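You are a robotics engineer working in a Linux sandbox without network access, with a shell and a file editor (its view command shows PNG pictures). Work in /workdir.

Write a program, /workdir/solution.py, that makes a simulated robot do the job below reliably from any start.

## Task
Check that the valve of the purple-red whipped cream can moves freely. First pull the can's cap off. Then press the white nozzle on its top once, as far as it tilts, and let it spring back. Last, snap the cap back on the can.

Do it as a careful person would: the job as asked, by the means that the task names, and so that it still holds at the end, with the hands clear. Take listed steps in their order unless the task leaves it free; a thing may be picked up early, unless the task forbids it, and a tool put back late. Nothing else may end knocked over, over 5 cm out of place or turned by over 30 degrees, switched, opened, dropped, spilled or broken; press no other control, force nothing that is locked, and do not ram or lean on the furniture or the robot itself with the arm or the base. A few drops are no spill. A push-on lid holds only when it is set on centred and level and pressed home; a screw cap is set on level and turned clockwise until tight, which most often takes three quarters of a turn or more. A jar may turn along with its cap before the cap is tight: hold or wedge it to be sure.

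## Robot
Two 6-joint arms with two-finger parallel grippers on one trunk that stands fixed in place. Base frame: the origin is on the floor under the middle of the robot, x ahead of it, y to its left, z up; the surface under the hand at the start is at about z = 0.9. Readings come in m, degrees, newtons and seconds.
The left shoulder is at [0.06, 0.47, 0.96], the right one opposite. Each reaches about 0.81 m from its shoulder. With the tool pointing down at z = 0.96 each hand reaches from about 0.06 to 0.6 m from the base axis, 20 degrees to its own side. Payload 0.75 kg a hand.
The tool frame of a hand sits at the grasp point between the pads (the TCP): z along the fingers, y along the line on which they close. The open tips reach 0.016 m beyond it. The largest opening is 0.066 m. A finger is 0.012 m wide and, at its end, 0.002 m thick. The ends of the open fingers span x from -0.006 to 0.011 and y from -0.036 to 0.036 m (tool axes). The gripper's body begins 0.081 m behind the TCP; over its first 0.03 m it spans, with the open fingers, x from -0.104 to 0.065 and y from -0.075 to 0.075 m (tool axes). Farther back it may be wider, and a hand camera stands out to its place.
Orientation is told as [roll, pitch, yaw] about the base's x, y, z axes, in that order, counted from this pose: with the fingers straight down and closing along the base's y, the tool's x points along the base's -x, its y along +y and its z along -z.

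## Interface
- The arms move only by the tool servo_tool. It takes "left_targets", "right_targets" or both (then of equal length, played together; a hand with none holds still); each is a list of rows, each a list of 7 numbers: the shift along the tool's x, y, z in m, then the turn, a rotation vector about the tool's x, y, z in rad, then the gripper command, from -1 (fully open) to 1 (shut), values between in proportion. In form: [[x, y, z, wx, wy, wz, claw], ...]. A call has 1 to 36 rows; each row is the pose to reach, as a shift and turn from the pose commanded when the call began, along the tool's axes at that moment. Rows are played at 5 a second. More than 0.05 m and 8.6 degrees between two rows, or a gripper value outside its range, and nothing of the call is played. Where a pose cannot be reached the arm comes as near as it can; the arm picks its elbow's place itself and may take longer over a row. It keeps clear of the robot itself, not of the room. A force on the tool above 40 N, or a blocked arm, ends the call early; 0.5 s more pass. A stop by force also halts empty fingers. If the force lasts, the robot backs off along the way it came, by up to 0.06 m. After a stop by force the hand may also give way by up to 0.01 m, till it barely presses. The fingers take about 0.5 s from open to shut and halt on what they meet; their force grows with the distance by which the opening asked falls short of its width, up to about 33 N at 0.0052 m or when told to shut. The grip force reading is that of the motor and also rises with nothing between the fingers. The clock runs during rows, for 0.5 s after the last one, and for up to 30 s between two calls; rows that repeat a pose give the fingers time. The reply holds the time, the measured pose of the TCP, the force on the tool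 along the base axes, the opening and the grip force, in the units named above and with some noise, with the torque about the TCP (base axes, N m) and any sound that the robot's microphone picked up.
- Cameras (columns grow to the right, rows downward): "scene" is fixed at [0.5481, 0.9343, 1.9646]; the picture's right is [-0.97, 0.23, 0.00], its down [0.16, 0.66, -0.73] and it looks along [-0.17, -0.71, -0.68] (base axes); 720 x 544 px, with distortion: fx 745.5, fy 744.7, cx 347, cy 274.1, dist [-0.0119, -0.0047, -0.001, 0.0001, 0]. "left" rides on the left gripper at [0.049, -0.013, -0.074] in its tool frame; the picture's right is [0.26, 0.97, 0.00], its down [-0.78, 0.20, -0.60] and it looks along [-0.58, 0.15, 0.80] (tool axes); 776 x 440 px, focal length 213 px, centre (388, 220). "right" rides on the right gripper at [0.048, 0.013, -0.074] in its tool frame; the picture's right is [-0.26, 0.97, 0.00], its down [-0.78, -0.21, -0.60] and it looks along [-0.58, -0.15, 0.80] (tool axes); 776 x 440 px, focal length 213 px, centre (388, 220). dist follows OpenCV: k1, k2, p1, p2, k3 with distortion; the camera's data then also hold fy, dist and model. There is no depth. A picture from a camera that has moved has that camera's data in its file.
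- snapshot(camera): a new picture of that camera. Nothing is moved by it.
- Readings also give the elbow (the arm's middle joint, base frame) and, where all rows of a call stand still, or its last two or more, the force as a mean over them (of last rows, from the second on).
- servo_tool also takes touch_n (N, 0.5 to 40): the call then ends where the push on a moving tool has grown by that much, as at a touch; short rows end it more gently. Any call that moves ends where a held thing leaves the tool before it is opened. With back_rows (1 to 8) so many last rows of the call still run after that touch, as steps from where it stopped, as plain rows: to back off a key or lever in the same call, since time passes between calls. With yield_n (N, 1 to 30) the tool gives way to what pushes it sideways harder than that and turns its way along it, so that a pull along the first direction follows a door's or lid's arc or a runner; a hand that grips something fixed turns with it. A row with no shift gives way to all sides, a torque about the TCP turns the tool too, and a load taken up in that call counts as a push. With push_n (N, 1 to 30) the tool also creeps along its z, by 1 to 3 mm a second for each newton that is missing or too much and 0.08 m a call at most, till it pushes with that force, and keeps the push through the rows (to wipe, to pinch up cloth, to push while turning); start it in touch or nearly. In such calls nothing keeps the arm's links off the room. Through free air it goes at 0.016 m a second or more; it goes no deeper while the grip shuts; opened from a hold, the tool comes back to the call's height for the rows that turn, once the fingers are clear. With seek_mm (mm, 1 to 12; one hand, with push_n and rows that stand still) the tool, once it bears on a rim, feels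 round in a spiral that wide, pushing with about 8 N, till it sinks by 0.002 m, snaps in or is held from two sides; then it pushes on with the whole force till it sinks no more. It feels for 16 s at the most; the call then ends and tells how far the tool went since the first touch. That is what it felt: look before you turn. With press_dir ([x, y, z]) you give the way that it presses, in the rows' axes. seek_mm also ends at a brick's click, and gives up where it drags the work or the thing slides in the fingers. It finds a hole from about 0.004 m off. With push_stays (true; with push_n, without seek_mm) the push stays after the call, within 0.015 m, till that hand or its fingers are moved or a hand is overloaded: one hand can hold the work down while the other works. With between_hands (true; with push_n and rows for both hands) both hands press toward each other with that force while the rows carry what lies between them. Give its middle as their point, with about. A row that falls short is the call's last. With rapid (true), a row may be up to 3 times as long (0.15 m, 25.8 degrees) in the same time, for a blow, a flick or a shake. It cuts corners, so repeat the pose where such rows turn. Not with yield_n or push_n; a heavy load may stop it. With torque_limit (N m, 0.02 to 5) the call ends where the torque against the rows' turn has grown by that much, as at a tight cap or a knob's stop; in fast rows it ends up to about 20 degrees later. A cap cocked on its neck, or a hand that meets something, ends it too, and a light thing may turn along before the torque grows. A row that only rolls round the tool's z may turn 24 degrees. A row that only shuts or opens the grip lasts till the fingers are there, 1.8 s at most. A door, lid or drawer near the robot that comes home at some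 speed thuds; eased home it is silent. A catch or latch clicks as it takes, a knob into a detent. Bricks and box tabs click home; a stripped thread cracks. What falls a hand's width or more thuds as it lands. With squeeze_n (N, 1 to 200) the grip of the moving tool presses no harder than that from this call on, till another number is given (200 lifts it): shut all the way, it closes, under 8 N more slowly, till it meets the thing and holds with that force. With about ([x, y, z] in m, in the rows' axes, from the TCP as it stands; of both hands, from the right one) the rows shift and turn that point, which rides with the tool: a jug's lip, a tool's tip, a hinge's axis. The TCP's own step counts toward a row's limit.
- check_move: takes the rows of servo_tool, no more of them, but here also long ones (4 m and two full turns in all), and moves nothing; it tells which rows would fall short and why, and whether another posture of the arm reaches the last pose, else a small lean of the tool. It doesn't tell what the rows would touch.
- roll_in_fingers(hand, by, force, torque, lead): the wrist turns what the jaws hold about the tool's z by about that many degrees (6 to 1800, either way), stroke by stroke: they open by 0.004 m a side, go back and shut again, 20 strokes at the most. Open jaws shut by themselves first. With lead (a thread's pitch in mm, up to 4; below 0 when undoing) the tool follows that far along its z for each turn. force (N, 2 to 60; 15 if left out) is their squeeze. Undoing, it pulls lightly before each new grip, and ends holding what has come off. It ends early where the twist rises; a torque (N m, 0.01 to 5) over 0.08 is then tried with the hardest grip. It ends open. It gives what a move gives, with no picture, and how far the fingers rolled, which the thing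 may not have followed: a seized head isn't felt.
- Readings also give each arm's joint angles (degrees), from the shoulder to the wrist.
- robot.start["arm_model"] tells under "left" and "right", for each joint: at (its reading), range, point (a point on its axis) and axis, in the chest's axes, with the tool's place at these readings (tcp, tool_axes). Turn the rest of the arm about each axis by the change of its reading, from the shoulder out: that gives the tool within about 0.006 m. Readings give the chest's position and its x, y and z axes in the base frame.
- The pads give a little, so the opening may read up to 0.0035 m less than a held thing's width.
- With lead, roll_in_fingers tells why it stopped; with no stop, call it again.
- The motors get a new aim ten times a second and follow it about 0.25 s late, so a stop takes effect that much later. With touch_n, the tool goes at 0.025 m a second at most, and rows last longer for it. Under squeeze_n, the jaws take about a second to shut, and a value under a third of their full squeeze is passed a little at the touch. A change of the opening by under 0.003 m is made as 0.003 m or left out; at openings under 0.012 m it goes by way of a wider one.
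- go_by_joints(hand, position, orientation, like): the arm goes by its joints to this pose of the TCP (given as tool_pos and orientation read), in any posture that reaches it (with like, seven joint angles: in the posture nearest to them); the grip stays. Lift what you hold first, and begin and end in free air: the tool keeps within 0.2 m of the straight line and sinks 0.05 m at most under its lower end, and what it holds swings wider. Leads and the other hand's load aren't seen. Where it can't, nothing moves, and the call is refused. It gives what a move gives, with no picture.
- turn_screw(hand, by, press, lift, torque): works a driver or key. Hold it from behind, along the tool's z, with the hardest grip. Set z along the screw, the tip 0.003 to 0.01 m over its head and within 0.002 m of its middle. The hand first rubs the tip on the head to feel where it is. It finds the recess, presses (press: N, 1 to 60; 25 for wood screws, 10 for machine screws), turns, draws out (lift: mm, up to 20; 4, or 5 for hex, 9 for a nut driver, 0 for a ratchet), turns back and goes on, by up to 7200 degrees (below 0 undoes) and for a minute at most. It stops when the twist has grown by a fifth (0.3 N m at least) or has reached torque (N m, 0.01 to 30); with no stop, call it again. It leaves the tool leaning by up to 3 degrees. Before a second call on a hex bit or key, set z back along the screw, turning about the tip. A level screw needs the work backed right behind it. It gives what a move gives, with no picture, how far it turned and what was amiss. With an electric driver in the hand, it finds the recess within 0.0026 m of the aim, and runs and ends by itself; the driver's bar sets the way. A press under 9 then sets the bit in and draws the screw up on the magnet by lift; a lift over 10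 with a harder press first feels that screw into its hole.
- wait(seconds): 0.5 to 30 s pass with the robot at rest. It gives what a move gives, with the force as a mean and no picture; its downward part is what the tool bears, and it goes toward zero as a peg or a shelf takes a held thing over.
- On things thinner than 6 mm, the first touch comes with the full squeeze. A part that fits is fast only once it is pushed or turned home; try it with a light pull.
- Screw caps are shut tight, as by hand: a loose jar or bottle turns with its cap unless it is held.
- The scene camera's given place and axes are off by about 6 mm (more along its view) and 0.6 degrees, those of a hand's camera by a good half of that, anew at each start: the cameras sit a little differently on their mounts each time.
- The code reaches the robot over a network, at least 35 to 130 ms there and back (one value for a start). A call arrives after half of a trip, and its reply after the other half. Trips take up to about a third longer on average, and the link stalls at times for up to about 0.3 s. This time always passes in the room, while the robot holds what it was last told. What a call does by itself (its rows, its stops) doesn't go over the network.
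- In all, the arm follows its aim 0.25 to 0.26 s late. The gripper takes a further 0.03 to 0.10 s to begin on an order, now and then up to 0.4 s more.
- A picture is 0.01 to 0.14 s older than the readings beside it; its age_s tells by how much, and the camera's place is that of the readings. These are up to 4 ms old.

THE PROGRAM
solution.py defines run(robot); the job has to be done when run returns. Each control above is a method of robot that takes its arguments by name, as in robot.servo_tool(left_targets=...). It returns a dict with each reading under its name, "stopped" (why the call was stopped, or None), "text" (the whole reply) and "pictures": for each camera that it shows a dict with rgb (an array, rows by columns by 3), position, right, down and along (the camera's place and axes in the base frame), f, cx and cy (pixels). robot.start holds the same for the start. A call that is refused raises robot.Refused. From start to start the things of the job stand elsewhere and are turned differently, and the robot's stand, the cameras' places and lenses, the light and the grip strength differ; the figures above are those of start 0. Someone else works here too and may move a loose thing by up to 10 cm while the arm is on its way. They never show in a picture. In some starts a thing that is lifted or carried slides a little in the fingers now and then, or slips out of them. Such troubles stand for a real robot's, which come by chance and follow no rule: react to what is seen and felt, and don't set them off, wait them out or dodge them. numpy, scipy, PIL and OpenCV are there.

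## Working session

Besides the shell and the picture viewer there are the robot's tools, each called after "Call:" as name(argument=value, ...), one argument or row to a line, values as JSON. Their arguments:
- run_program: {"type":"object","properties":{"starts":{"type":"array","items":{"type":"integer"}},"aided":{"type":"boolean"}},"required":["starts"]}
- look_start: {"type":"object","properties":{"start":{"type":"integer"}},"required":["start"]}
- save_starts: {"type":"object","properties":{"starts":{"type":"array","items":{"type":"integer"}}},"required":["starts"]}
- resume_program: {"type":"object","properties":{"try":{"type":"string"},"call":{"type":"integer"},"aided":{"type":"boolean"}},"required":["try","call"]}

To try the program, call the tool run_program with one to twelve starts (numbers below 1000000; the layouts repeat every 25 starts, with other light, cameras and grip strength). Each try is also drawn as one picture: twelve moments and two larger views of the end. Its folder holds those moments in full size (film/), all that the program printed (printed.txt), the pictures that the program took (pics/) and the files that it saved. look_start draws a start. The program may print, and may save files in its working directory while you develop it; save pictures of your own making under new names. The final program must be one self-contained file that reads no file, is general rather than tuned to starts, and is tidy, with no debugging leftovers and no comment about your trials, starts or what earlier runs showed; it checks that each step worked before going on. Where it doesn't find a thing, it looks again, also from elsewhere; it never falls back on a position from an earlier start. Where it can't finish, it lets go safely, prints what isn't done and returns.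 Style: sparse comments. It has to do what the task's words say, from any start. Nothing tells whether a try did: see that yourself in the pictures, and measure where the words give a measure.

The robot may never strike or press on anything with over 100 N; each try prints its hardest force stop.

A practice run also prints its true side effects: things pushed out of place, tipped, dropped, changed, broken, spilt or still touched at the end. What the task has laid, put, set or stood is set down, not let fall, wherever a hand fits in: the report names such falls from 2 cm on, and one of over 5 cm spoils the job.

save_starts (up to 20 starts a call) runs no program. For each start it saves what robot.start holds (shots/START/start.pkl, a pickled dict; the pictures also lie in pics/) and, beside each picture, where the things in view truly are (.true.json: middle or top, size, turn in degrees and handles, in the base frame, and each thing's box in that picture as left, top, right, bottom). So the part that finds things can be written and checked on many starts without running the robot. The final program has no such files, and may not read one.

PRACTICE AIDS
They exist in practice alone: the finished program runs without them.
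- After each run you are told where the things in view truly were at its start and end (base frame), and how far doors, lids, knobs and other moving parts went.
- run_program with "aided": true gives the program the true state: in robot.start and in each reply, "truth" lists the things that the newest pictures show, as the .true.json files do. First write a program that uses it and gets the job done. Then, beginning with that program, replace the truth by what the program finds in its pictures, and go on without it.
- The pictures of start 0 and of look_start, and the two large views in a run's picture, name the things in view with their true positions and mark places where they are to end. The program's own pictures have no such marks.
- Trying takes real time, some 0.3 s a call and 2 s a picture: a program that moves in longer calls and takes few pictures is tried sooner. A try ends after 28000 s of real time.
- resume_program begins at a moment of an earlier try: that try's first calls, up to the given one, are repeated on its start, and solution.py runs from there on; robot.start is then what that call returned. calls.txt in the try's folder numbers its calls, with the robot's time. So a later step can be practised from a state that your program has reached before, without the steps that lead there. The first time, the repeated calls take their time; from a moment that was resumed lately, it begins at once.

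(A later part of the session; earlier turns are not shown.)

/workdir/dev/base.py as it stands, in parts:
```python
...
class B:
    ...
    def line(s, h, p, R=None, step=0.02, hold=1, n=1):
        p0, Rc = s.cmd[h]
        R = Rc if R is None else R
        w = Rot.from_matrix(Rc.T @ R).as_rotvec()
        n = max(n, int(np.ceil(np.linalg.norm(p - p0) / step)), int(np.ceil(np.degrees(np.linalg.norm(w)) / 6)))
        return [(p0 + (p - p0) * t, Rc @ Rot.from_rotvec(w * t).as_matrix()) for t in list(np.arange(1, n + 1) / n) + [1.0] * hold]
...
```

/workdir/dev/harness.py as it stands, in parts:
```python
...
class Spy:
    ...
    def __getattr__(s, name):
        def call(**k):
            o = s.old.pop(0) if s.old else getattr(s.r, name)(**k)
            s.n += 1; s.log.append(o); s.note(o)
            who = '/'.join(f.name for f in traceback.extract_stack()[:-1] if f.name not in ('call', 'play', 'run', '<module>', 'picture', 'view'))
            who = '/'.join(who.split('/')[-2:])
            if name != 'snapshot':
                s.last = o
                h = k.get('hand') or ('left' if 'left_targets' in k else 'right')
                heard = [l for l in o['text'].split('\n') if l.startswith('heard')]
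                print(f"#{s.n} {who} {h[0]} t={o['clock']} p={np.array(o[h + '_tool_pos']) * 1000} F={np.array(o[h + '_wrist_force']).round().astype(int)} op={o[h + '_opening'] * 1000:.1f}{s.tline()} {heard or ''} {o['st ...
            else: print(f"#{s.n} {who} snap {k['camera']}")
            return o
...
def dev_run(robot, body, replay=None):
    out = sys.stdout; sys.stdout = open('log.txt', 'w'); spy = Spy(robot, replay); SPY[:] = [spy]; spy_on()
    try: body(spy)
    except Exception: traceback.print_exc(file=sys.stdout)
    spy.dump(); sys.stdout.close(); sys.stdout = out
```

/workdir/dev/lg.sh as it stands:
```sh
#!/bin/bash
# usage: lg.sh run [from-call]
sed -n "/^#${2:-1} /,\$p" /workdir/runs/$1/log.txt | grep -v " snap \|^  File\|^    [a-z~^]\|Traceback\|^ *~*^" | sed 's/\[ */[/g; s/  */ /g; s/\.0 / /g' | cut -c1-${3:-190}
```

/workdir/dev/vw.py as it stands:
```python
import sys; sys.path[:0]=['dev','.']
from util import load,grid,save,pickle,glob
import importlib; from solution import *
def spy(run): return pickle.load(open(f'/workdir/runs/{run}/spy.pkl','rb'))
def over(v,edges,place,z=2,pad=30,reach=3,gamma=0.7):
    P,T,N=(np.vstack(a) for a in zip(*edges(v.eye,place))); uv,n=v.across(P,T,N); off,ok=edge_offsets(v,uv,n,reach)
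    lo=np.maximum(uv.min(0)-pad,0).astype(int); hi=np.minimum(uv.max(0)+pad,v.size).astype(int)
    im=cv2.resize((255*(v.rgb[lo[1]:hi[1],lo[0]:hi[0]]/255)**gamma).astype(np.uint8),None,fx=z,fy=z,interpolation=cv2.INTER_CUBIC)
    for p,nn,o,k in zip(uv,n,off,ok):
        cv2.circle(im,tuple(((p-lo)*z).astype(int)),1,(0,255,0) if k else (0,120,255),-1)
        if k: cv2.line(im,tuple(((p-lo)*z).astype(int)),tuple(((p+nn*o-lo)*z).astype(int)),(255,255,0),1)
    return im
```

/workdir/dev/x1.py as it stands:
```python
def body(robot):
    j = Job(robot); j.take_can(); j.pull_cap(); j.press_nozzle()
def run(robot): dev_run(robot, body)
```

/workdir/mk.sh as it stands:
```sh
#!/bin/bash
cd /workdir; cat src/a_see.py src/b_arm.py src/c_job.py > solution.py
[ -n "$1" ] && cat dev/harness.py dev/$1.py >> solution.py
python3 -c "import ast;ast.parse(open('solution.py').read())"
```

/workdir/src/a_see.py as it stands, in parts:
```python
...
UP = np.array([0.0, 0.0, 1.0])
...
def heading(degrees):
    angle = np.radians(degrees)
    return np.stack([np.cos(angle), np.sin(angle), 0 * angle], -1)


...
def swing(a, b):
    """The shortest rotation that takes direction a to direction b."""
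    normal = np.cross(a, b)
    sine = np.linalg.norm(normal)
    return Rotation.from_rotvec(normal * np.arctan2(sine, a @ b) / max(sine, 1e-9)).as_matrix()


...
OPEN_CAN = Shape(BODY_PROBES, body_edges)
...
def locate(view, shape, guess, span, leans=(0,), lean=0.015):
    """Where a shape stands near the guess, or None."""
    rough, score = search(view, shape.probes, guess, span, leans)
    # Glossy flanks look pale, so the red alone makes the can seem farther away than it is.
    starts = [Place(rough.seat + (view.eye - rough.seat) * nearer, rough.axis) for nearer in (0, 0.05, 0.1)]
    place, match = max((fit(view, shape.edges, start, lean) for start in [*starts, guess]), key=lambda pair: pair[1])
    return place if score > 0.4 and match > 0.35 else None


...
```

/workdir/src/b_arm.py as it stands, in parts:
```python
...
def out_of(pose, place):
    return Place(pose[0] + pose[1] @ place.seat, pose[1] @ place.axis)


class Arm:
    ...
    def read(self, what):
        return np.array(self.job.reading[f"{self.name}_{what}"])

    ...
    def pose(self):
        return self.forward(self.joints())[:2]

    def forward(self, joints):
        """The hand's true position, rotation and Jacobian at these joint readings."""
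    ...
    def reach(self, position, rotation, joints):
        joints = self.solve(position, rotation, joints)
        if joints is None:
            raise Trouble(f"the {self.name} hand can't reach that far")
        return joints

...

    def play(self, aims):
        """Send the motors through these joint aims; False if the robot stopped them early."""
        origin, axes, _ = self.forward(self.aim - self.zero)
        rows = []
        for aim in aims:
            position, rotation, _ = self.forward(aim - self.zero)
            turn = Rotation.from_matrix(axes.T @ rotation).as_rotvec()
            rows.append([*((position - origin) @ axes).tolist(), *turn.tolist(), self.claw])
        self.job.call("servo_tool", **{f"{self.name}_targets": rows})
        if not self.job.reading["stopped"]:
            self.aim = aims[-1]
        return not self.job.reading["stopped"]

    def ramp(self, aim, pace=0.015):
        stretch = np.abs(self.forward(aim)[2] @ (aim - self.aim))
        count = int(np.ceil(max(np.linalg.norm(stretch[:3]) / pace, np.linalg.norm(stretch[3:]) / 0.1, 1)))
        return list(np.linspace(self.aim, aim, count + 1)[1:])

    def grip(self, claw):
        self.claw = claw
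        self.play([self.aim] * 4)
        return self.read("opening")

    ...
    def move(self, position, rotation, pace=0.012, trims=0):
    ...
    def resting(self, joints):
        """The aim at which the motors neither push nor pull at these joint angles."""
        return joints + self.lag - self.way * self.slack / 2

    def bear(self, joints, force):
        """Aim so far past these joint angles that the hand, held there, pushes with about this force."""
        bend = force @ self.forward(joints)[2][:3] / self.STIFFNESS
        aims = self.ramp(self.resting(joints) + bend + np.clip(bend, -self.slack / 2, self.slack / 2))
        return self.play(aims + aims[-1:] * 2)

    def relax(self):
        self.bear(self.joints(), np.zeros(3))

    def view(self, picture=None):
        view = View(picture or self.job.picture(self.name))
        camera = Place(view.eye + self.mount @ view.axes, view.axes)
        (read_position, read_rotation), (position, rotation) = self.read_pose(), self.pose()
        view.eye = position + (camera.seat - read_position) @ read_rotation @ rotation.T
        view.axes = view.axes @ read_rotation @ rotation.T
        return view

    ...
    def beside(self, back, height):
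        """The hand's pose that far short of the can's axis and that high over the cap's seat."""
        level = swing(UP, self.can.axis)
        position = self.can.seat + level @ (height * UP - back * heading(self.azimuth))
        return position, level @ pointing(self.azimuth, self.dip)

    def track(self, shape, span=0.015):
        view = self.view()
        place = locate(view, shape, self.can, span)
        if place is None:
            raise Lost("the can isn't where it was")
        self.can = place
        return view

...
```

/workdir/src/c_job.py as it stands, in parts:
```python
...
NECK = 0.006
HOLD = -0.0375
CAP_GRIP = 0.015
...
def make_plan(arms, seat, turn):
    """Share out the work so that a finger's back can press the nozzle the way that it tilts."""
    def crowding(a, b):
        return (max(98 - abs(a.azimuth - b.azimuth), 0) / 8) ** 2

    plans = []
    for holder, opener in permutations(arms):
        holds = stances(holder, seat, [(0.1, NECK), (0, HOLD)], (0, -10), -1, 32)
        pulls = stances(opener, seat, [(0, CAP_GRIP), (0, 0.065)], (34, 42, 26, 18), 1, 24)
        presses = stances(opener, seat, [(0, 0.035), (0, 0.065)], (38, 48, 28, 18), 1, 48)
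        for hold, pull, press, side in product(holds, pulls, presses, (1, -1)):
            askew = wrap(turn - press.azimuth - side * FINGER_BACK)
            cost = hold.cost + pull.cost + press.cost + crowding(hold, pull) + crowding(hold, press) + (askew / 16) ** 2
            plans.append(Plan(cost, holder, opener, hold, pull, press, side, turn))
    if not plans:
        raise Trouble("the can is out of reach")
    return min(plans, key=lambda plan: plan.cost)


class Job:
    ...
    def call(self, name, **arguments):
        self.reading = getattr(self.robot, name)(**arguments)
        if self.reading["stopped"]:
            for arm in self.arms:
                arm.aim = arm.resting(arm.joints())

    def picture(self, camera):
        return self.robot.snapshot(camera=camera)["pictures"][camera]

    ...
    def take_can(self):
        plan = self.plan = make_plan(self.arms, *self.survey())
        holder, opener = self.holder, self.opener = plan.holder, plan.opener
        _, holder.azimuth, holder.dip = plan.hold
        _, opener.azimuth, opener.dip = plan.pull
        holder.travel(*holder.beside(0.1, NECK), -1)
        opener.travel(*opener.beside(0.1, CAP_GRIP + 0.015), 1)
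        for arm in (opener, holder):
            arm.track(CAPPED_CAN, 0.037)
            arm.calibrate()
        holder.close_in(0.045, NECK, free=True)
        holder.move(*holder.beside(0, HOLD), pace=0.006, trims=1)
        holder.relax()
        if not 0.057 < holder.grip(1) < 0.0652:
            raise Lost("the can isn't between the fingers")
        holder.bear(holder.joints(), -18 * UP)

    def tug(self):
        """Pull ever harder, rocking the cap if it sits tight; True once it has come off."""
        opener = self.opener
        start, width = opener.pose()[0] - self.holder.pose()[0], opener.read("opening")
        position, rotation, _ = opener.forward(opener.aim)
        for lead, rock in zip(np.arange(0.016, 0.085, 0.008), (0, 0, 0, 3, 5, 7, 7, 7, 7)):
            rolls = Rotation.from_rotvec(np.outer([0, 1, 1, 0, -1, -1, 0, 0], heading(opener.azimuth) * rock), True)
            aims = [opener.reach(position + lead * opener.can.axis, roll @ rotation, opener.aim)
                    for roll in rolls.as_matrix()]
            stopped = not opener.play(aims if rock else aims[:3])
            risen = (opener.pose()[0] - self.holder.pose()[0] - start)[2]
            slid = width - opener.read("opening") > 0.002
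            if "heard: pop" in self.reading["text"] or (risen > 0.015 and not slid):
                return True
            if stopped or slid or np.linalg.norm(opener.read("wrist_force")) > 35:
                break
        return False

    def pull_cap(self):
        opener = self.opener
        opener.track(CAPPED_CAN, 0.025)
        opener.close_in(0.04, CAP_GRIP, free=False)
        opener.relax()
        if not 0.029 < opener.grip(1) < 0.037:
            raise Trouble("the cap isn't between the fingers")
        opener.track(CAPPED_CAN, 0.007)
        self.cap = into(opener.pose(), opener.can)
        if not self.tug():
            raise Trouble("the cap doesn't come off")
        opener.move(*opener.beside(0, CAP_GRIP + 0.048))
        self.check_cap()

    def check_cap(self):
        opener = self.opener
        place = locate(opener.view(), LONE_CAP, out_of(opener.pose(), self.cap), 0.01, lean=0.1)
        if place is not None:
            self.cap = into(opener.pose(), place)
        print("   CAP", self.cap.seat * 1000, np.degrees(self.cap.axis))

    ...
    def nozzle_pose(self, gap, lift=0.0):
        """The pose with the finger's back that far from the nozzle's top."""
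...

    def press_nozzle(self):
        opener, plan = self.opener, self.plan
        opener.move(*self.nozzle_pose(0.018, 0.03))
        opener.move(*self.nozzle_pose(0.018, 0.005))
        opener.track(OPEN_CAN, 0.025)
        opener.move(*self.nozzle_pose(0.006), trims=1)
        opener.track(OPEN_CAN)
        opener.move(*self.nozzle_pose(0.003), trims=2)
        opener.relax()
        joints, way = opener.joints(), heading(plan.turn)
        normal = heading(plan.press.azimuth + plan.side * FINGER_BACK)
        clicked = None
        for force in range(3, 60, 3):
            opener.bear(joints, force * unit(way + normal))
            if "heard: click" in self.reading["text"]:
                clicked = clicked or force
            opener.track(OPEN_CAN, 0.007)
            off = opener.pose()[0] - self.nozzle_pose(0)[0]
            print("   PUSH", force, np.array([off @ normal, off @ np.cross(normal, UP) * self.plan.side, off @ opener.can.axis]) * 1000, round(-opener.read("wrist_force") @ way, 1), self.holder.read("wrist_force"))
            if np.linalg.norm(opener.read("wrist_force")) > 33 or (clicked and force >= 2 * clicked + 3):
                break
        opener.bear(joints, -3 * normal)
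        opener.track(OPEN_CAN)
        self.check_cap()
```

View /workdir/pics/o.png

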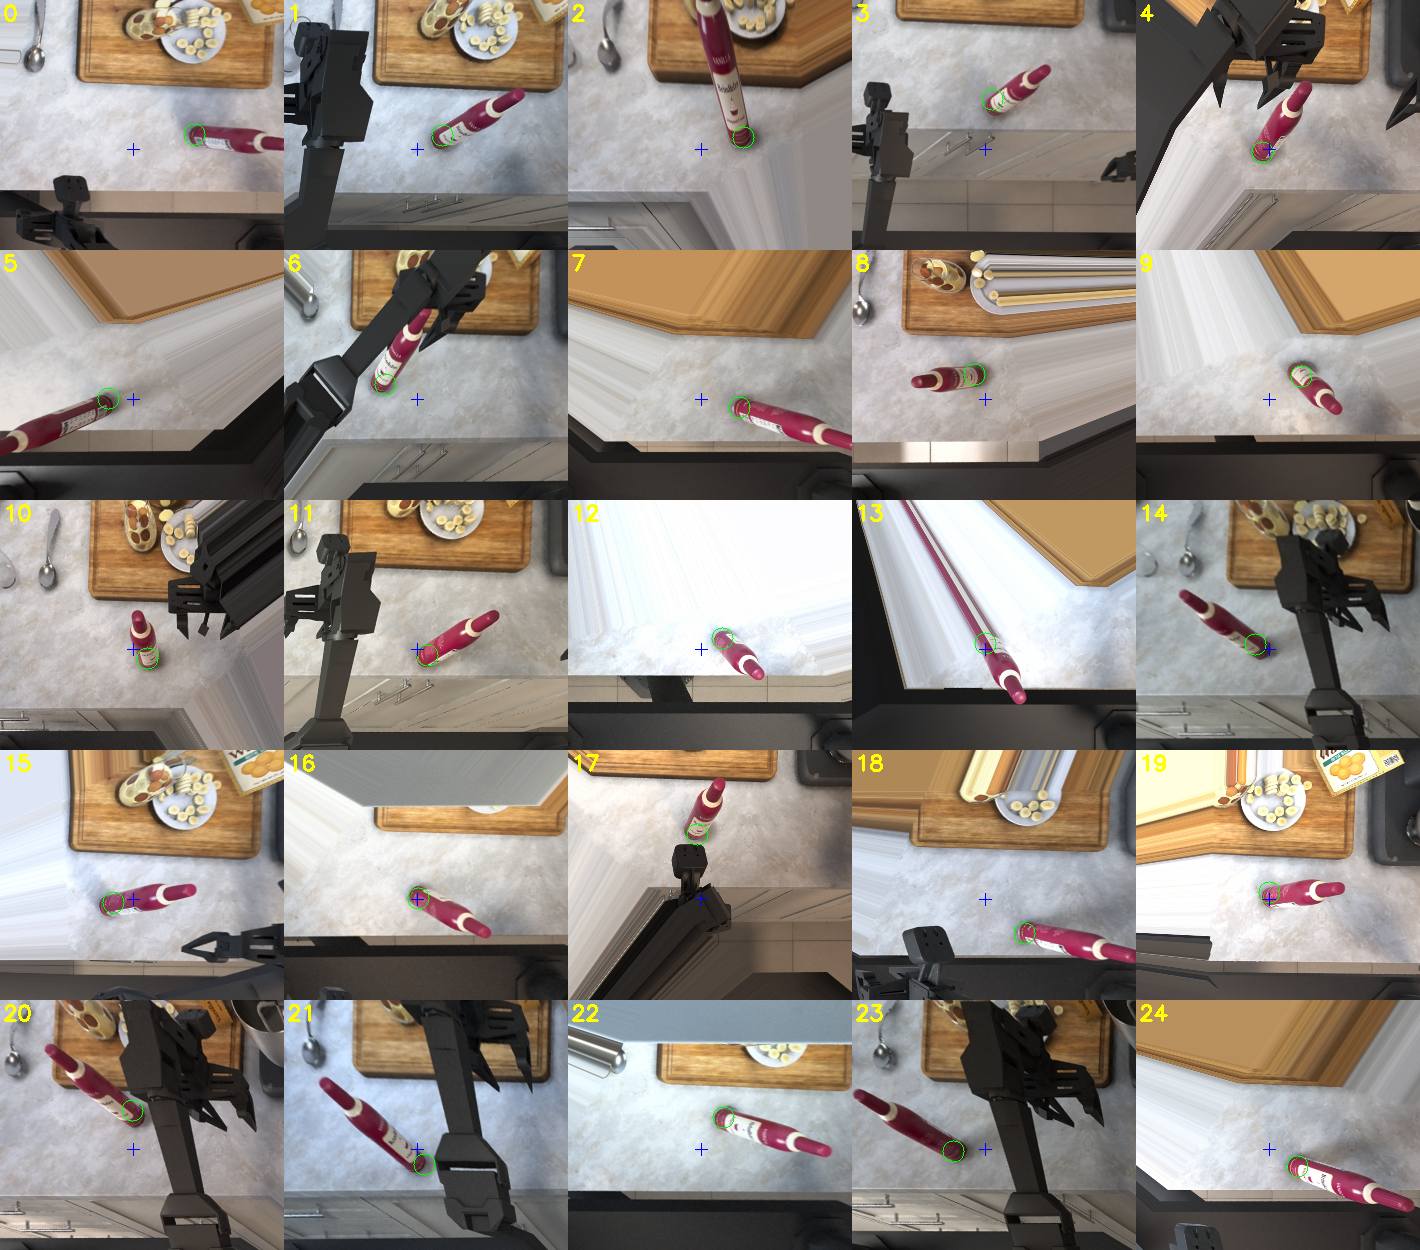

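```bash
cd /workdir && python3 - <<'E'
import re
a=open('src/a_see.py').read()
a=a.replace("return place if score > 0.4 and match > 0.35 else None","return place if match > (0.35 if score > 0.4 else 0.6) else None")
open('src/a_see.py','w').write(a)
b=open('src/b_arm.py').read()
b=b.replace('''    def bear(self, joints, force):
        """Aim so far past these joint angles that the hand, held there, pushes with about this force."""
        bend = force @ self.forward(joints)[2][:3] / self.STIFFNESS
        aims = self.ramp(self.resting(joints) + bend + np.clip(bend, -self.slack / 2, self.slack / 2))
        return self.play(aims + aims[-1:] * 2)
''','''    def leaning(self, joints, force):
        """The aim so far past these joint angles that the hand, held there, pushes with about this force."""
        bend = force @ self.forward(joints)[2][:3] / self.STIFFNESS
        return self.resting(joints) + bend + np.clip(bend, -self.slack / 2, self.slack / 2)

    def bear(self, joints, force):
        aims = self.ramp(self.leaning(joints, force))
        return self.play(aims + aims[-1:] * 2)
''')
open('src/b_arm.py','w').write(b)
c=open('src/c_job.py').read()
i=c.index('    def tug(self):'); j=c.index('    def pull_cap(self):')
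c=c[:i]+'''    def heard(self, sound):
        return any(line.startswith("heard") and sound in line for line in self.reading["text"].splitlines())

    def tug(self):
        """Pull ever harder, rocking the cap if it sits tight; True once it has come off."""
        opener = self.opener
        joints, width = opener.joints(), opener.read("opening")
        start = opener.pose()[0] - self.holder.pose()[0]
        for force, rock in ((7, 0), (10, 0), (10, 4), (10, 7), (14, 8), (18, 8), (22, 8), (26, 8)):
            aim = opener.leaning(joints, force * opener.can.axis)
            position, rotation, _ = opener.forward(aim)
            rolls = Rotation.from_rotvec(np.outer([1, 1, 0, -1, -1, 0] * (rock > 0) + [0], heading(opener.azimuth) * rock), True)
            aims = opener.ramp(aim) + [opener.reach(position, roll @ rotation, aim) for roll in rolls.as_matrix()]
            stopped = not opener.play(aims)
            risen = (opener.pose()[0] - self.holder.pose()[0] - start)[2]
            slid = width - opener.read("opening") > 0.002
            if self.heard("pop") or (risen > 0.015 and not slid):
                return True
            if stopped or slid:
                break
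        return False

'''+c[j:]
i=c.index('    def press_nozzle(self):')
c=c[:i]+'''    def press_nozzle(self):
        opener, plan = self.opener, self.plan
        opener.move(*self.nozzle_pose(0.018, 0.03))
        opener.move(*self.nozzle_pose(0.018, 0.003))
        opener.track(OPEN_CAN, 0.025)
        opener.move(*self.nozzle_pose(0.007), trims=1)
        opener.track(OPEN_CAN)
        opener.move(*self.nozzle_pose(0.003), trims=2)
        opener.relax()
        way, enough = heading(plan.turn), 33
        for force in range(2, 34, 2):
            touch, rotation = self.nozzle_pose(0)
            off = opener.pose()[0] - touch
            print("   PUSH", force - 2, np.array([off @ way, off @ np.cross(UP, way), off @ opener.can.axis]) * 1000, round(-opener.read("wrist_force") @ way, 1), self.holder.read("wrist_force"))
            if force > enough:
                break
            joints = opener.reach(touch + way * np.clip(off @ way, -0.003, 0.010), rotation, opener.joints())
            opener.bear(joints, force * way)
            if self.heard("click"):
                enough = min(enough, 1.6 * force + 3)
            opener.track(OPEN_CAN, 0.007)
        opener.relax()
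        opener.move(*self.nozzle_pose(0.012))
        opener.track(OPEN_CAN)
        opener.move(*self.nozzle_pose(0.018, 0.03))

    def cap_pose(self, height):
        """The pose that holds the cap level, that high over its seat."""
        can, rotation = self.opener.can, self.opener.beside(0, 0)[1]
        rotation = swing(rotation @ self.cap.axis, can.axis) @ rotation
        return can.seat + height * can.axis - rotation @ self.cap.seat, rotation

    def cap_miss(self):
        return out_of(self.opener.pose(), self.cap).seat - self.opener.can.seat

    def snap_cap(self):
        opener = self.opener
        opener.move(*self.cap_pose(0.05), trims=1)
        self.check_cap()
        for height in (0.022, 0.006, 0.004, 0.004):
            opener.move(*self.cap_pose(height), pace=0.008, trims=2)
            opener.track(OPEN_CAN, 0.01)
            print("   MISS", self.cap_miss() * 1000)
            if height < 0.01 and np.linalg.norm(self.cap_miss()[:2]) < 0.001:
                break
        opener.move(*self.cap_pose(-0.003), pace=0.003)
        joints = opener.joints()
        for force in (4, 8, 12, 16, 20, 24, 28):
            opener.bear(joints, -force * opener.can.axis)
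            print(self.reading["text"] if "heard" in self.reading["text"] else "")
            snapped = "heard" in self.reading["text"]
            opener.track(OPEN_CAN, 0.007)
            print("   MISS", self.cap_miss() * 1000)
            if snapped:
                break

    def let_go(self):
        opener, holder = self.opener, self.holder
        opener.relax()
        opener.grip(-1)
        opener.move(*opener.beside(0.1, CAP_GRIP + 0.03))
        holder.relax()
        holder.grip(-1)
        position, rotation = holder.pose()
        holder.move(position + (NECK - HOLD) * UP, rotation, pace=0.008)
        holder.move(position + (NECK - HOLD) * UP - 0.1 * heading(holder.azimuth), rotation)
'''
c=c.replace("(34, 42, 26, 18)","(34, 42, 26)").replace("(38, 48, 28, 18), 1, 48","(38, 48, 28), 1, 40")
open('src/c_job.py','w').write(c)
open('dev/x1.py','w').write('''def body(robot):
    j = Job(robot); j.take_can(); j.pull_cap(); j.press_nozzle(); j.snap_cap(); j.let_go()
def run(robot): dev_run(robot, body)
''')
E
./mk.sh x1
```

```text
(no output)
```

Call:
run_program(
  starts=[23,15],
  aided=true,
)

```text
start 23: the program ran to its end; ended at 67 s after 65 calls; force stops 0; side effects: cream can is still touched; cream can/cap is still touched; picture: runs/018_start23/film.png
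truly, at the start (base frame, m): whipped cream can middle [0.394, 0.096, 0.984], turned -176.0 degrees; can cap middle [0.394, 0.096, 1.088], turned -176.0 degrees; stand mixer beater middle [0.67, -0.56, 1.031], turned to 0.0 degrees (shut 0.0, open 180.0); mixer bowl middle [0.67, -0.578, 1.016], turned -90.0 degrees
truly, at the end (base frame, m): whipped cream can middle [0.389, 0.087, 0.987], turned -175.0 degrees; cream nozzle middle [0.383, 0.077, 1.086], turned to 0.0 degrees (shut 0.0, open 14.0); can cap middle [0.344, 0.072, 1.124], turned 133.0 degrees; valve stem middle [0.384, 0.078, 1.07], turned to -0.0 degrees (shut -14.0, open 14.0); banana slice middle [0.697, -0.119, 0.934], turned -38.0 degrees; glass of banana pudding middle [0.765, 0.023, 0.98], turned -92.0 degrees; banana slice middle [0.717, -0.098, 0.931], turned -120.0 degrees; banana slice middle [0.685, -0.148, 0.937], turned 74.0 degrees; banana slice middle [0.751, -0.059, 0.936], turned 159.0 degrees; banana slice middle [0.716, -0.146, 0.931], turned 46.0 degrees; banana slice middle [0.78, -0.054, 0.94], turned -10.0 degrees; banana slice middle [0.716, -0.176, 0.939], turned -150.0 degrees; embossed plate middle [0.752, -0.124, 0.929], turned -78.0 degrees; serving spoon middle [0.756, 0.301, 0.913], turned -6.0 degrees; banana slice middle [0.776, -0.084, 0.932], turned 74.0 degrees; banana slice middle [0.768, -0.118, 0.939], turned 99.0 degrees
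truly, parts that move: stand mixer beater turns from 0 (shut) to 180 (open) degrees: 0 at the start, 0 to 0 on the way, 0 at the end; cream nozzle turns from 0 (shut) to 14 (open) degrees: 0 at the start, 0 to 9.6 on the way, 0 at the end; valve stem turns from -14 (shut) to 14 (open) degrees: -0 at the start, -5.3 to -0 on the way, -0 at the end

start 15: the program ran to its end; ended at 45 s after 33 calls; force stops 0; side effects: cream can is still touched; cream can/cap is still touched; picture: runs/018_start15/film.png
truly, at the start (base frame, m): whipped cream can middle [0.393, 0.061, 0.984], turned 26.0 degrees; can cap middle [0.393, 0.061, 1.088], turned 26.0 degrees; stand mixer beater middle [0.62, -0.56, 1.031], turned to 0.0 degrees (shut 0.0, open 180.0); mixer bowl middle [0.62, -0.578, 1.016], turned -90.0 degrees; stand mixer head middle [0.701, -0.56, 1.186], turned to -0.0 degrees (shut 0.0, open 50.0)
truly, at the end (base frame, m): whipped cream can middle [0.393, 0.061, 0.984], turned 25.0 degrees; can cap middle [0.393, 0.061, 1.088], turned 24.0 degrees; banana slice middle [0.647, -0.119, 0.934], turned -38.0 degrees; glass of banana pudding middle [0.715, 0.023, 0.98], turned -92.0 degrees; vanilla wafer middle [0.717, 0.01, 1.005], turned -92.0 degrees; banana slice middle [0.667, -0.098, 0.931], turned -120.0 degrees; banana slice middle [0.635, -0.148, 0.937], turned 74.0 degrees; banana slice middle [0.701, -0.059, 0.936], turned 159.0 degrees; banana slice middle [0.666, -0.146, 0.931], turned 46.0 degrees; banana slice middle [0.73, -0.054, 0.94], turned -10.0 degrees; banana slice middle [0.666, -0.176, 0.939], turned -150.0 degrees; embossed plate middle [0.702, -0.124, 0.929], turned -78.0 degrees; banana slice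 middle [0.726, -0.084, 0.932], turned 74.0 degrees; banana slice middle [0.718, -0.118, 0.939], turned 99.0 degrees; banana slice middle [0.728, -0.116, 0.94], turned -81.0 degrees; banana slice middle [0.697, -0.171, 0.932], turned 129.0 degrees
truly, parts that move: stand mixer beater turns from 0 (shut) to 180 (open) degrees: 0 at the start, 0 to 0 on the way, 0 at the end; stand mixer head turns from 0 (shut) to 50 (open) degrees: -0 at the start, -0 to -0 on the way, -0 at the end
```

```bash
cd /workdir && grep PLAN runs/018*/log.txt; dev/lg.sh 018_start23 28 200 | grep -v "loc body \[.. [89]. " | sed 's/op=[0-9.]* //'; dev/lg.sh 018_start15 22
```

```text
runs/018_start15/log.txt:     PLAN turn=30 holder=right cost=0.1 side=1 askew=1 [ 0.  58.4  0. ] [  0.1 -50.6  42. ] [  0.  -50.6  38. ]
runs/018_start23/log.txt:     PLAN turn=-171 holder=right cost=1.8 side=-1 askew=-11 [ 0. 59.  0.] [  0.1 -47.8  42. ] [  1.3 -79.8  38. ]
 loc can [83 78 78 78 78] seat=[393.7 95. 1064.6] lean=[0.5 -0.4] moved=[0.1 -0.3 -0.1]
#29 pull_cap/tug l t=36.4 p=[394.1 96.6 1078.6] F=[0 -3 -14] can=[394 95 984]/0/-176 cap=[394 95 1088]/0/-176 
#30 pull_cap/tug l t=37.3 p=[394.3 96.8 1096.1] F=[0 1 -7] can=[394 95 984]/0/-176 cap=[393 96 1105]/2/-176 ['heard: pop'] 
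#31 move/follow l t=38.9 p=[394.5 96.1 1124.7] F=[-9 11 -8] can=[394 95 984]/0/-176 cap=[394 95 1134]/0/-176 
 move miss=[-0.8 0.1 -2.2] 0.5deg q=[49 -1 91 -1 43 -1]
 loc cap [94 90 90 90 90] seat=[393.3 95.1 1110.5] lean=[0.6 -1.5] moved=[-0.6 0.7 -0.1]
 CAP [11.2 0.1 9.9] [-43.1 -0.3 -37.8]
#33 move/follow l t=42 p=[439.8 101.9 1136.3] F=[-16 8 -10] can=[394 95 984]/0/-176 cap=[437 101 1146]/14/139 noz=0.0,-0 
 move miss=[0.8 0.2 0.8] 0.4deg q=[31 11 76 42 62 -78]
#34 move/follow l t=43.6 p=[440.5 102.2 1108.5] F=[18 -9 6] can=[394 95 984]/0/-176 cap=[438 102 1118]/14/140 noz=0.0,0 
 move miss=[1.9 0.4 -0.1] 0.5deg q=[31 10 81 43 57 -82]
#36 move/follow l t=45.2 p=[429. 97.3 1108.5] F=[18 -9 6] can=[394 95 984]/0/-176 cap=[426 96 1118]/14/140 noz=0.0,-0 
#37 move/follow l t=46.3 p=[428.9 97.7 1107.9] F=[17 -10 6] can=[394 95 984]/0/-176 cap=[426 97 1117]/14/140 noz=0.0,0 
 move miss=[0. -0.1 0.2] 0.5deg q=[33 9 83 42 56 -81]
#39 move/follow l t=47.6 p=[425.3 96.5 1107. ] F=[17 -10 5] can=[394 95 984]/0/-176 cap=[423 96 1116]/14/140 noz=0.0,0 
#40 move/follow l t=48.8 p=[425.4 96. 1108.4] F=[-2 1 -8] can=[394 95 984]/0/-176 cap=[422 95 1118]/14/139 noz=0.0,-0 
 move miss=[0.4 0.1 0.8] 0.2deg q=[33 9 84 42 56 -81]
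#41 relax/bear l t=50 p=[425.5 95.6 1109.7] F=[4 -4 3] can=[394 95 984]/0/-176 cap=[422 95 1119]/15/139 noz=0.0,-0 
 PUSH 0 [-3.4 -0.2 2.1] 2.9 [4.1 8. 21.4]
#42 press_nozzle/bear l t=51.1 p=[423. 93.2 1109.1] F=[0 1 -2] can=[393 95 984]/0/-176 cap=[420 92 1118]/15/139 noz=0.0,-0 
 PUSH 2 [-0.9 1.4 1.9] 0 [3.4 7.3 21.7]
#44 press_nozzle/bear l t=52.5 p=[421.5 91.7 1108.1] F=[18 -9 9] can=[393 95 984]/0/-176 cap=[419 91 1117]/15/139 noz=1.6,-1.3 
 PUSH 4 [1. 2.7 1.1] 15.8 [2.4 6.7 21.6]
#46 press_nozzle/bear l t=53.8 p=[420. 91.4 1108.2] F=[8 -1 -1] can=[393 95 984]/0/-176 cap=[417 91 1117]/14/139 noz=4.0,-1.5 
 PUSH 6 [2. 2.8 1. ] 7.2 [2.9 4.9 21. ]
#48 press_nozzle/bear l t=55.2 p=[419.5 91.2 1108.3] F=[19 -8 7] can=[393 95 984]/0/-176 cap=[417 90 1117]/15/139 noz=4.4,-1.7 
 PUSH 8 [2.4 2.9 1. ] 17.7 [2.2 4.6 21.9]
#50 press_nozzle/bear l t=56.5 p=[418.2 91.2 1108.2] F=[16 -3 3] can=[393 95 984]/0/-176 cap=[415 90 1118]/15/139 noz=5.6,-2.5 
 PUSH 10 [2.9 3.1 0.9] 15.4 [1. 3.6 22.6]
#52 press_nozzle/bear l t=57.9 p=[416.1 90.9 1108.7] F=[24 -6 8] can=[392 95 984]/1/-176 cap=[413 90 1118]/15/138 noz=6.5,-3.6 
 PUSH 12 [3.3 4.1 0.8] 22.2 [-0.7 1.9 22.5]
#54 press_nozzle/bear l t=59.3 p=[412.5 90.9 1109.2] F=[25 -6 9] can=[391 95 985]/2/-176 cap=[410 90 1118]/15/138 noz=7.0,-4.2 
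 PUSH 14 [4.2 4.4 0.8] 23.7 [-1.6 0.9 21.9]
#56 press_nozzle/bear l t=60.6 p=[407.4 90.3 1110.2] F=[26 -4 7] can=[389 96 985]/3/-176 cap=[404 89 1119]/16/138 noz=7.8,-5.3 
 PUSH 16 [4.5 5.1 0.6] 24.6 [-2.6 0.9 20.6]
#58 press_nozzle/bear l t=61.9 p=[401.1 90.9 1111.2] F=[27 -6 8] can=[387 96 986]/4/-176 cap=[398 90 1120]/18/137 noz=8.9,-5.2 ['heard: click'] 
 PUSH 18 [5.2 5.1 0.8] 25.6 [-4.5 0.2 22.6]
#60 press_nozzle/bear l t=63.4 p=[392.6 90.4 1113.5] F=[26 -4 7] can=[383 96 987]/7/-174 cap=[389 89 1123]/19/137 noz=8.9,-4.6 
 PUSH 20 [5.6 5. 1.5] 24.7 [-6. -1.9 21.9]
#62 press_nozzle/bear l t=64.7 p=[379.9 88.6 1117.6] F=[27 -6 9] can=[379 95 988]/9/-174 cap=[376 87 1127]/21/136 noz=9.6,-2 
 PUSH 22 [8.5 3.2 5. ] 25.6 [-8.8 -1.7 21.6]
#64 press_nozzle/bear l t=66.8 p=[348.1 72.7 1114.8] F=[13 -10 4] can=[389 87 987]/7/-175 cap=[344 72 1124]/22/133 noz=0.0,-0 
 loc body [0 10 12 6 10] None
<run_path>.Lost: the can isn't where it was
#22 move/follow l t=30.4 p=[370.5 95.8 1076.7] F=[-8 10 -3] op=66 can=[393 61 984]/0/25 cap=[393 61 1088]/0/25 
 move miss=[1.7 -0.3 -1.4] 0.3deg q=[50 -3 103 2 32 0]
 loc can [85 84 84 84 84] seat=[397.4 65.3 1064.8] lean=[0.3 -0.1] moved=[0.7 -0.7 0.1]
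#24 move/follow l t=32.4 p=[394.9 63.6 1078.7] F=[-10 12 -6] op=66 can=[393 61 984]/0/25 cap=[393 61 1088]/0/25 
 move miss=[0.1 -0.6 0.4] 0.1deg q=[50 4 94 2 34 0]
 loc can [84 74 74 74 74] seat=[397.7 65. 1064.7] lean=[0.8 -0.4] moved=[0.3 -0.3 -0. ]
#26 relax/bear l t=33.9 p=[394.8 63.2 1078.9] F=[0 -2 1] op=66 can=[393 61 984]/0/25 cap=[393 61 1088]/0/25 
#27 pull_cap/grip l t=35.4 p=[395.6 63.6 1079.1] F=[0 -2 0] op=33.7 can=[393 61 984]/0/25 cap=[393 61 1088]/0/25 
 loc can [80 73 73 73 73] seat=[397.6 64.8 1064.9] lean=[0.9 -0.5] moved=[-0.1 -0.2 0.1]
#29 pull_cap/tug l t=36.8 p=[395.6 63.5 1079.1] F=[4 -8 -8] op=33.7 can=[393 61 984]/0/25 cap=[393 61 1088]/0/25 
#30 pull_cap/tug l t=37.8 p=[395.5 63.5 1079.3] F=[2 -2 -16] op=33.7 can=[393 61 984]/0/25 cap=[393 61 1088]/0/25 
#31 pull_cap/tug l t=40 p=[395.8 63.6 1082. ] F=[2 -2 -13] op=33.3 can=[393 61 984]/0/25 cap=[393 61 1088]/0/24 
#32 pull_cap/tug l t=42.2 p=[396. 63.3 1087.8] F=[4 -5 -8] op=32.6 can=[393 61 984]/0/25 cap=[393 61 1088]/0/24 
#33 pull_cap/tug l t=44.8 p=[396. 63. 1094.4] F=[1 0 -17] op=31.3 can=[393 61 984]/0/25 cap=[393 61 1088]/0/24 
<run_path>.Trouble: the cap doesn't come off
```

```bash
cd /workdir && python3 - <<'E'
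import sys; sys.path[:0]=['dev','.']
from vw import *
np.set_printoptions(precision=1,suppress=True,linewidth=200)
L=spy('018_start23'); o0=L[41]
for n in (41,46,50,52,54,56,58,60,62,64):
    o=L[n]; print(n,(np.array(o['right_tool_pos'])-o0['right_tool_pos'])*1000,np.degrees((Rotation.from_euler('xyz',o['right_orientation'],True)*Rotation.from_euler('xyz',o0['right_orientation'],True).inv()).as_rotvec()),o['right_opening'],o['right_grip_force'],o['right_wrist_force'],np.array(o['right_ft_torque'])*10,o['left_grip_force'])
for t in L[41]['truth']:
    if t['name'] in('cream nozzle','valve stem'): print(t)
L=spy('018_start15'); print([ (L[n]['left_grip_force'],L[n]['right_grip_force']) for n in (27,29,30,31,32,33)])
E
for r in 009_start15 008_start15 010_start22 011_start22 013_start22; do echo $r; grep -h "pull_cap\|tug" runs/$r/log.txt | grep -v "snap\|File\|follow\|j.pull" | sed 's/\[ */[/g; s/  */ /g; s/can=[^ ]* [^ ]* [^ ]* //' | cut -c1-130 | tail -8; done
```

```text
41 [0. 0. 0.] [0. 0. 0.] 0.0632 30.0 [4.1, 8.0, 21.4] [0.6 0.  0. ] 30.0
46 [-0.2  0.   0. ] [-0. -0.  0.] 0.0632 29.6 [2.9, 4.9, 21.0] [ 1.   0.1 -1.2] 30.3
50 [-0.7  0.1 -0.1] [-0.1 -0.2  0.1] 0.0632 29.8 [1.0, 3.6, 22.6] [ 0.3 -0.1 -0.5] 30.7
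52 [-1.7  0.5  0. ] [-0.2 -0.4  0.1] 0.0632 30.3 [-0.7, 1.9, 22.5] [ 0.4 -0.1 -0.2] 29.7
54 [-3.3  1.4 -0.2] [-0.4 -0.7  0.4] 0.0632 30.0 [-1.6, 0.9, 21.9] [ 1.1 -1.9 -0.1] 29.7
56 [-5.4  2.4 -0.5] [-0.8 -1.1  0.7] 0.0629 29.1 [-2.6, 0.9, 20.6] [ 2.6 -4.5 -0.3] 30.1
58 [-8.   3.6 -1.2] [-1.2 -1.7  1.1] 0.0629 29.0 [-4.5, 0.2, 22.6] [-0.5 -4.   0.1] 30.2
60 [-11.2   5.2  -2. ] [-1.8 -2.4  1.5] 0.0629 28.6 [-6.0, -1.9, 21.9] [-1.  -6.8 -0.9] 29.6
62 [-14.5   6.6  -4.1] [-2.3 -2.7  2.1] 0.0623 27.6 [-8.8, -1.7, 21.6] [-3.5 -6.2 -0.9] 30.2
64 [ -0.7  -1.5 -10. ] [-0.9  0.6  0.3] 0.0606 29.6 [-0.4, 1.8, 20.3] [-5.1  4.7 -0.5] 30.3
{'name': 'cream nozzle', 'centre': [0.394, 0.095, 1.083], 'moves': 'turns', 'axis': [0.07, -1.0, 0.0], 'pivot': [0.394, 0.095, 1.067], 'now': 0.0, 'shut_open': [0.0, 14.0]}
{'name': 'valve stem', 'centre': [0.394, 0.095, 1.068], 'moves': 'turns', 'axis': [-1.0, -0.07, 0.0], 'pivot': [0.394, 0.095, 1.067], 'now': -0.0, 'shut_open': [-14.0, 14.0]}
[(33.2, 32.1), (32.4, 32.5), (32.4, 32.5), (31.7, 33.1), (29.3, 32.8), (32.5, 32.6)]
009_start15
#22 pull_cap/travel l t=29.7 p=[333.2 140.5 1088.4] F=[-8 8 -4] op=66.0 cap=[393 61 1088]/0/25.0 
#33 pull_cap/grip l t=40.8 p=[395.2 64.5 1086.9] F=[1 1 0] op=32.6 cap=[393 61 1088]/0/25.0 
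#35 pull_cap/bear l t=42.4 p=[394.9 64.6 1087. ] F=[-3 3 -19] op=32.6 cap=[393 61 1088]/0/25.0 
#36 pull_cap/bear l t=43.6 p=[394.8 64.6 1087.1] F=[0 -1 -19] op=32.6 cap=[393 61 1088]/0/25.0 
#37 pull_cap/bear l t=44.8 p=[394.5 64.3 1114.3] F=[1 -2 -6] op=32.6 cap=[393 61 1115]/4/25.0 ['heard: pop'] 
008_start15
010_start22
011_start22
013_start22grep: runs/008_start15/log.txt: No such file or directory
```

```bash
cd /workdir && python3 - <<'E'
b=open('src/b_arm.py').read()
i=b.index('    def play(self, aims):'); j=b.index('    def ramp(self')
b=b[:i]+'''    def rows(self, aims):
        origin, axes, _ = self.forward(self.aim - self.zero)
        rows = []
        for aim in aims:
            position, rotation, _ = self.forward(aim - self.zero)
            turn = Rotation.from_matrix(axes.T @ rotation).as_rotvec()
            rows.append([*((position - origin) @ axes).tolist(), *turn.tolist(), self.claw])
        return rows

    def play(self, aims):
        return self.job.play({self: aims})

'''+b[j:]
i=b.index('    def leaning('); j=b.index('    def view(self')
b=b[:i]+'''    def leaning(self, joints, force, driving=True):
        """The aim so far past these joint angles that the hand, held there, pushes with about this force."""
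        bend = force @ self.forward(joints)[2][:3] / self.STIFFNESS
        return self.resting(joints) + bend + driving * np.clip(bend, -self.slack / 2, self.slack / 2)

    def relax(self):
        self.job.ease({self: self.resting(self.joints())})

'''+b[j:]
open('src/b_arm.py','w').write(b)
c=open('src/c_job.py').read()
c=c.replace('''    def picture(self, camera):''','''    def play(self, aims):
        """Send each arm's motors through its joint aims; False if the robot stopped them early."""
        self.call("servo_tool", **{f"{arm.name}_targets": arm.rows(path) for arm, path in aims.items()})
        if not self.reading["stopped"]:
            for arm, path in aims.items():
                arm.aim = path[-1]
        return not self.reading["stopped"]

    def ease(self, aims):
        count = max(len(arm.ramp(aim)) for arm, aim in aims.items())
        return self.play({arm: [*np.linspace(arm.aim, aim, count + 1)[1:], aim, aim] for arm, aim in aims.items()})

    def strain(self, joints, force, brace):
        """The opener pushes with a force from these joint angles, while the holder braces the can with another."""
        return self.ease({self.opener: self.opener.leaning(joints, force),
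                          self.holder: self.holder.leaning(self.anchor, brace, driving=False)})

    def picture(self, camera):''')
c=c.replace("        holder.bear(holder.joints(), -18 * UP)\n","        self.anchor = holder.joints()\n        self.ease({holder: holder.leaning(self.anchor, -16 * UP, driving=False)})\n")
i=c.index('    def tug(self):'); j=c.index('    def pull_cap(self):')
c=c[:i]+'''    def tug(self):
        """Pull ever harder; True once the cap has come off."""
        opener = self.opener
        joints, width = opener.joints(), opener.read("opening")
        start = opener.pose()[0] - self.holder.pose()[0]
        for force in (8, 12, 16, 20, 24, 28):
            stopped = not self.strain(joints, force * opener.can.axis, -max(force + 2, 16) * UP)
            risen = (opener.pose()[0] - self.holder.pose()[0] - start)[2]
            slid = width - opener.read("opening") > 0.0015
            if self.heard("pop") or (risen > 0.015 and not slid):
                return True
            if stopped or slid:
                break
        return False

'''+c[j:]
i=c.index('    def press_nozzle(self):'); j=c.index('    def cap_pose(')
c=c[:i]+'''    def tilt_nozzle(self):
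        """Push ever harder, with the holder pushing back, till the nozzle is past its click and at its stop."""
        opener, holder = self.opener, self.holder
        way, aside = heading(self.plan.turn), heading(self.plan.turn + 90)
        first = opener.pose()[0] - self.nozzle_pose(0)[0]
        anchor, off, steer, steady, enough = holder.forward(self.anchor)[0], first, 0, np.zeros(3), 31
        for force in range(2, 32, 2):
            push = force * way + steer * aside
            brace = steady - 0.9 * push
            brace = brace * min(1, 30 / np.linalg.norm(brace)) - 16 * UP
            touch, rotation = self.nozzle_pose(0)
            joints = opener.reach(touch + first + way * ((off - first) @ way), rotation, opener.joints())
            stopped = not self.strain(joints, push, brace)
            if self.heard("click"):
                enough = min(enough, 1.65 * force)
            opener.track(OPEN_CAN, 0.007)
            off = opener.pose()[0] - self.nozzle_pose(0)[0]
            print("   PUSH", force, np.array([off @ way, off @ aside, off @ opener.can.axis]) * 1000, round(steer, 1), brace, holder.read("wrist_force"), (anchor - holder.pose()[0]) * 1000)
            if stopped or force >= enough:
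                break
            steer = np.clip(steer - 700 * (off - first) @ aside, -0.4 * force, 0.4 * force)
            steady += 1500 * (anchor - holder.pose()[0]) * [1, 1, 0]
        self.strain(opener.reach(*self.nozzle_pose(0.002), opener.joints()), -2 * way, -16 * UP)

    def press_nozzle(self):
        opener = self.opener
        opener.move(*self.nozzle_pose(0.018, 0.03))
        opener.move(*self.nozzle_pose(0.018, 0.003))
        opener.track(OPEN_CAN, 0.025)
        opener.move(*self.nozzle_pose(0.007), trims=1)
        opener.track(OPEN_CAN)
        opener.move(*self.nozzle_pose(0.001), trims=2)
        self.tilt_nozzle()
        opener.move(*self.nozzle_pose(0.012))
        opener.track(OPEN_CAN)
        opener.move(*self.nozzle_pose(0.018, 0.03))

'''+c[j:]
c=c.replace("opener.bear(joints, -force * opener.can.axis)","self.strain(joints, -force * opener.can.axis, -8 * UP)")
open('src/c_job.py','w').write(c)
h=open('dev/harness.py').read()
h=h.replace("('call', 'play', 'run'","('call', 'play', 'ease', 'strain', 'follow', 'run'").replace("h = k.get('hand') or ('left' if 'left_targets' in k else 'right')","h = k.get('hand') or [x[:-8] for x in k if x.endswith('_targets')][0]")
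open('dev/harness.py','w').write(h)
E
./mk.sh x1
```

```text
(no output)
```

Call:
run_program(
  starts=[23,15],
  aided=true,
)

```text
start 23: the program ran to its end; ended at 104 s after 93 calls; force stops 0; side effects: none; picture: runs/019_start23/film.png
truly, at the start (base frame, m): whipped cream can middle [0.394, 0.096, 0.984], turned -176.0 degrees; can cap middle [0.394, 0.096, 1.088], turned -176.0 degrees; stand mixer beater middle [0.67, -0.56, 1.031], turned to 0.0 degrees (shut 0.0, open 180.0); mixer bowl middle [0.67, -0.578, 1.016], turned -90.0 degrees
truly, at the end (base frame, m): whipped cream can middle [0.394, 0.094, 0.984], turned -178.0 degrees; can cap middle [0.394, 0.094, 1.088], turned -170.0 degrees; banana slice middle [0.685, -0.148, 0.937], turned 74.0 degrees; banana slice middle [0.697, -0.119, 0.934], turned -38.0 degrees; banana slice middle [0.717, -0.098, 0.931], turned -120.0 degrees; banana slice middle [0.716, -0.146, 0.931], turned 46.0 degrees; glass of banana pudding middle [0.765, 0.023, 0.98], turned -92.0 degrees; banana slice middle [0.751, -0.059, 0.936], turned 159.0 degrees; banana slice middle [0.716, -0.176, 0.939], turned -150.0 degrees
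truly, parts that move: stand mixer beater turns from 0 (shut) to 180 (open) degrees: 0 at the start, 0 to 0 on the way, 0 at the end; cream nozzle turns from 0 (shut) to 14 (open) degrees: 0 at the start, 0 to 13.3 on the way, 0 at the end; valve stem turns from -14 (shut) to 14 (open) degrees: -0 at the start, -2.1 to -0 on the way, 0 at the end

start 15: the program ran to its end; ended at 59 s after 55 calls; force stops 0; side effects: cream can is still touched; cream can/cap is still touched; picture: runs/019_start15/film.png
truly, at the start (base frame, m): whipped cream can middle [0.393, 0.061, 0.984], turned 26.0 degrees; can cap middle [0.393, 0.061, 1.088], turned 26.0 degrees; stand mixer beater middle [0.62, -0.56, 1.031], turned to 0.0 degrees (shut 0.0, open 180.0); mixer bowl middle [0.62, -0.578, 1.016], turned -90.0 degrees; stand mixer head middle [0.701, -0.56, 1.186], turned to -0.0 degrees (shut 0.0, open 50.0)
truly, at the end (base frame, m): whipped cream can middle [0.392, 0.061, 0.984], turned 26.0 degrees; cream nozzle middle [0.39, 0.062, 1.084], turned to -0.0 degrees (shut 0.0, open 14.0); can cap middle [0.424, 0.076, 1.124], turned 39.0 degrees; valve stem middle [0.39, 0.062, 1.068], turned to -0.0 degrees (shut -14.0, open 14.0); vanilla wafer middle [0.717, 0.01, 1.005], turned -92.0 degrees; banana slice middle [0.647, -0.119, 0.934], turned -38.0 degrees; glass of banana pudding middle [0.715, 0.023, 0.98], turned -92.0 degrees; banana slice middle [0.667, -0.098, 0.931], turned -120.0 degrees; banana slice middle [0.635, -0.148, 0.937], turned 74.0 degrees; banana slice middle [0.701, -0.059, 0.936], turned 159.0 degrees; banana slice middle [0.666, -0.146, 0.931], turned 46.0 degrees; banana slice middle [0.73, -0.054, 0.94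], turned -10.0 degrees; banana slice middle [0.666, -0.176, 0.939], turned -150.0 degrees; embossed plate middle [0.702, -0.124, 0.929], turned -78.0 degrees; banana slice middle [0.726, -0.084, 0.932], turned 74.0 degrees; banana slice middle [0.718, -0.118, 0.939], turned 99.0 degrees
truly, parts that move: stand mixer beater turns from 0 (shut) to 180 (open) degrees: 0 at the start, 0 to 0 on the way, 0 at the end; stand mixer head turns from 0 (shut) to 50 (open) degrees: -0 at the start, -0 to -0 on the way, -0 at the end; cream nozzle turns from 0 (shut) to 14 (open) degrees: -0 at the start, -0 to 11.9 on the way, -0 at the end; valve stem turns from -14 (shut) to 14 (open) degrees: 0 at the start, -0.8 to 0 on the way, -0 at the end
```

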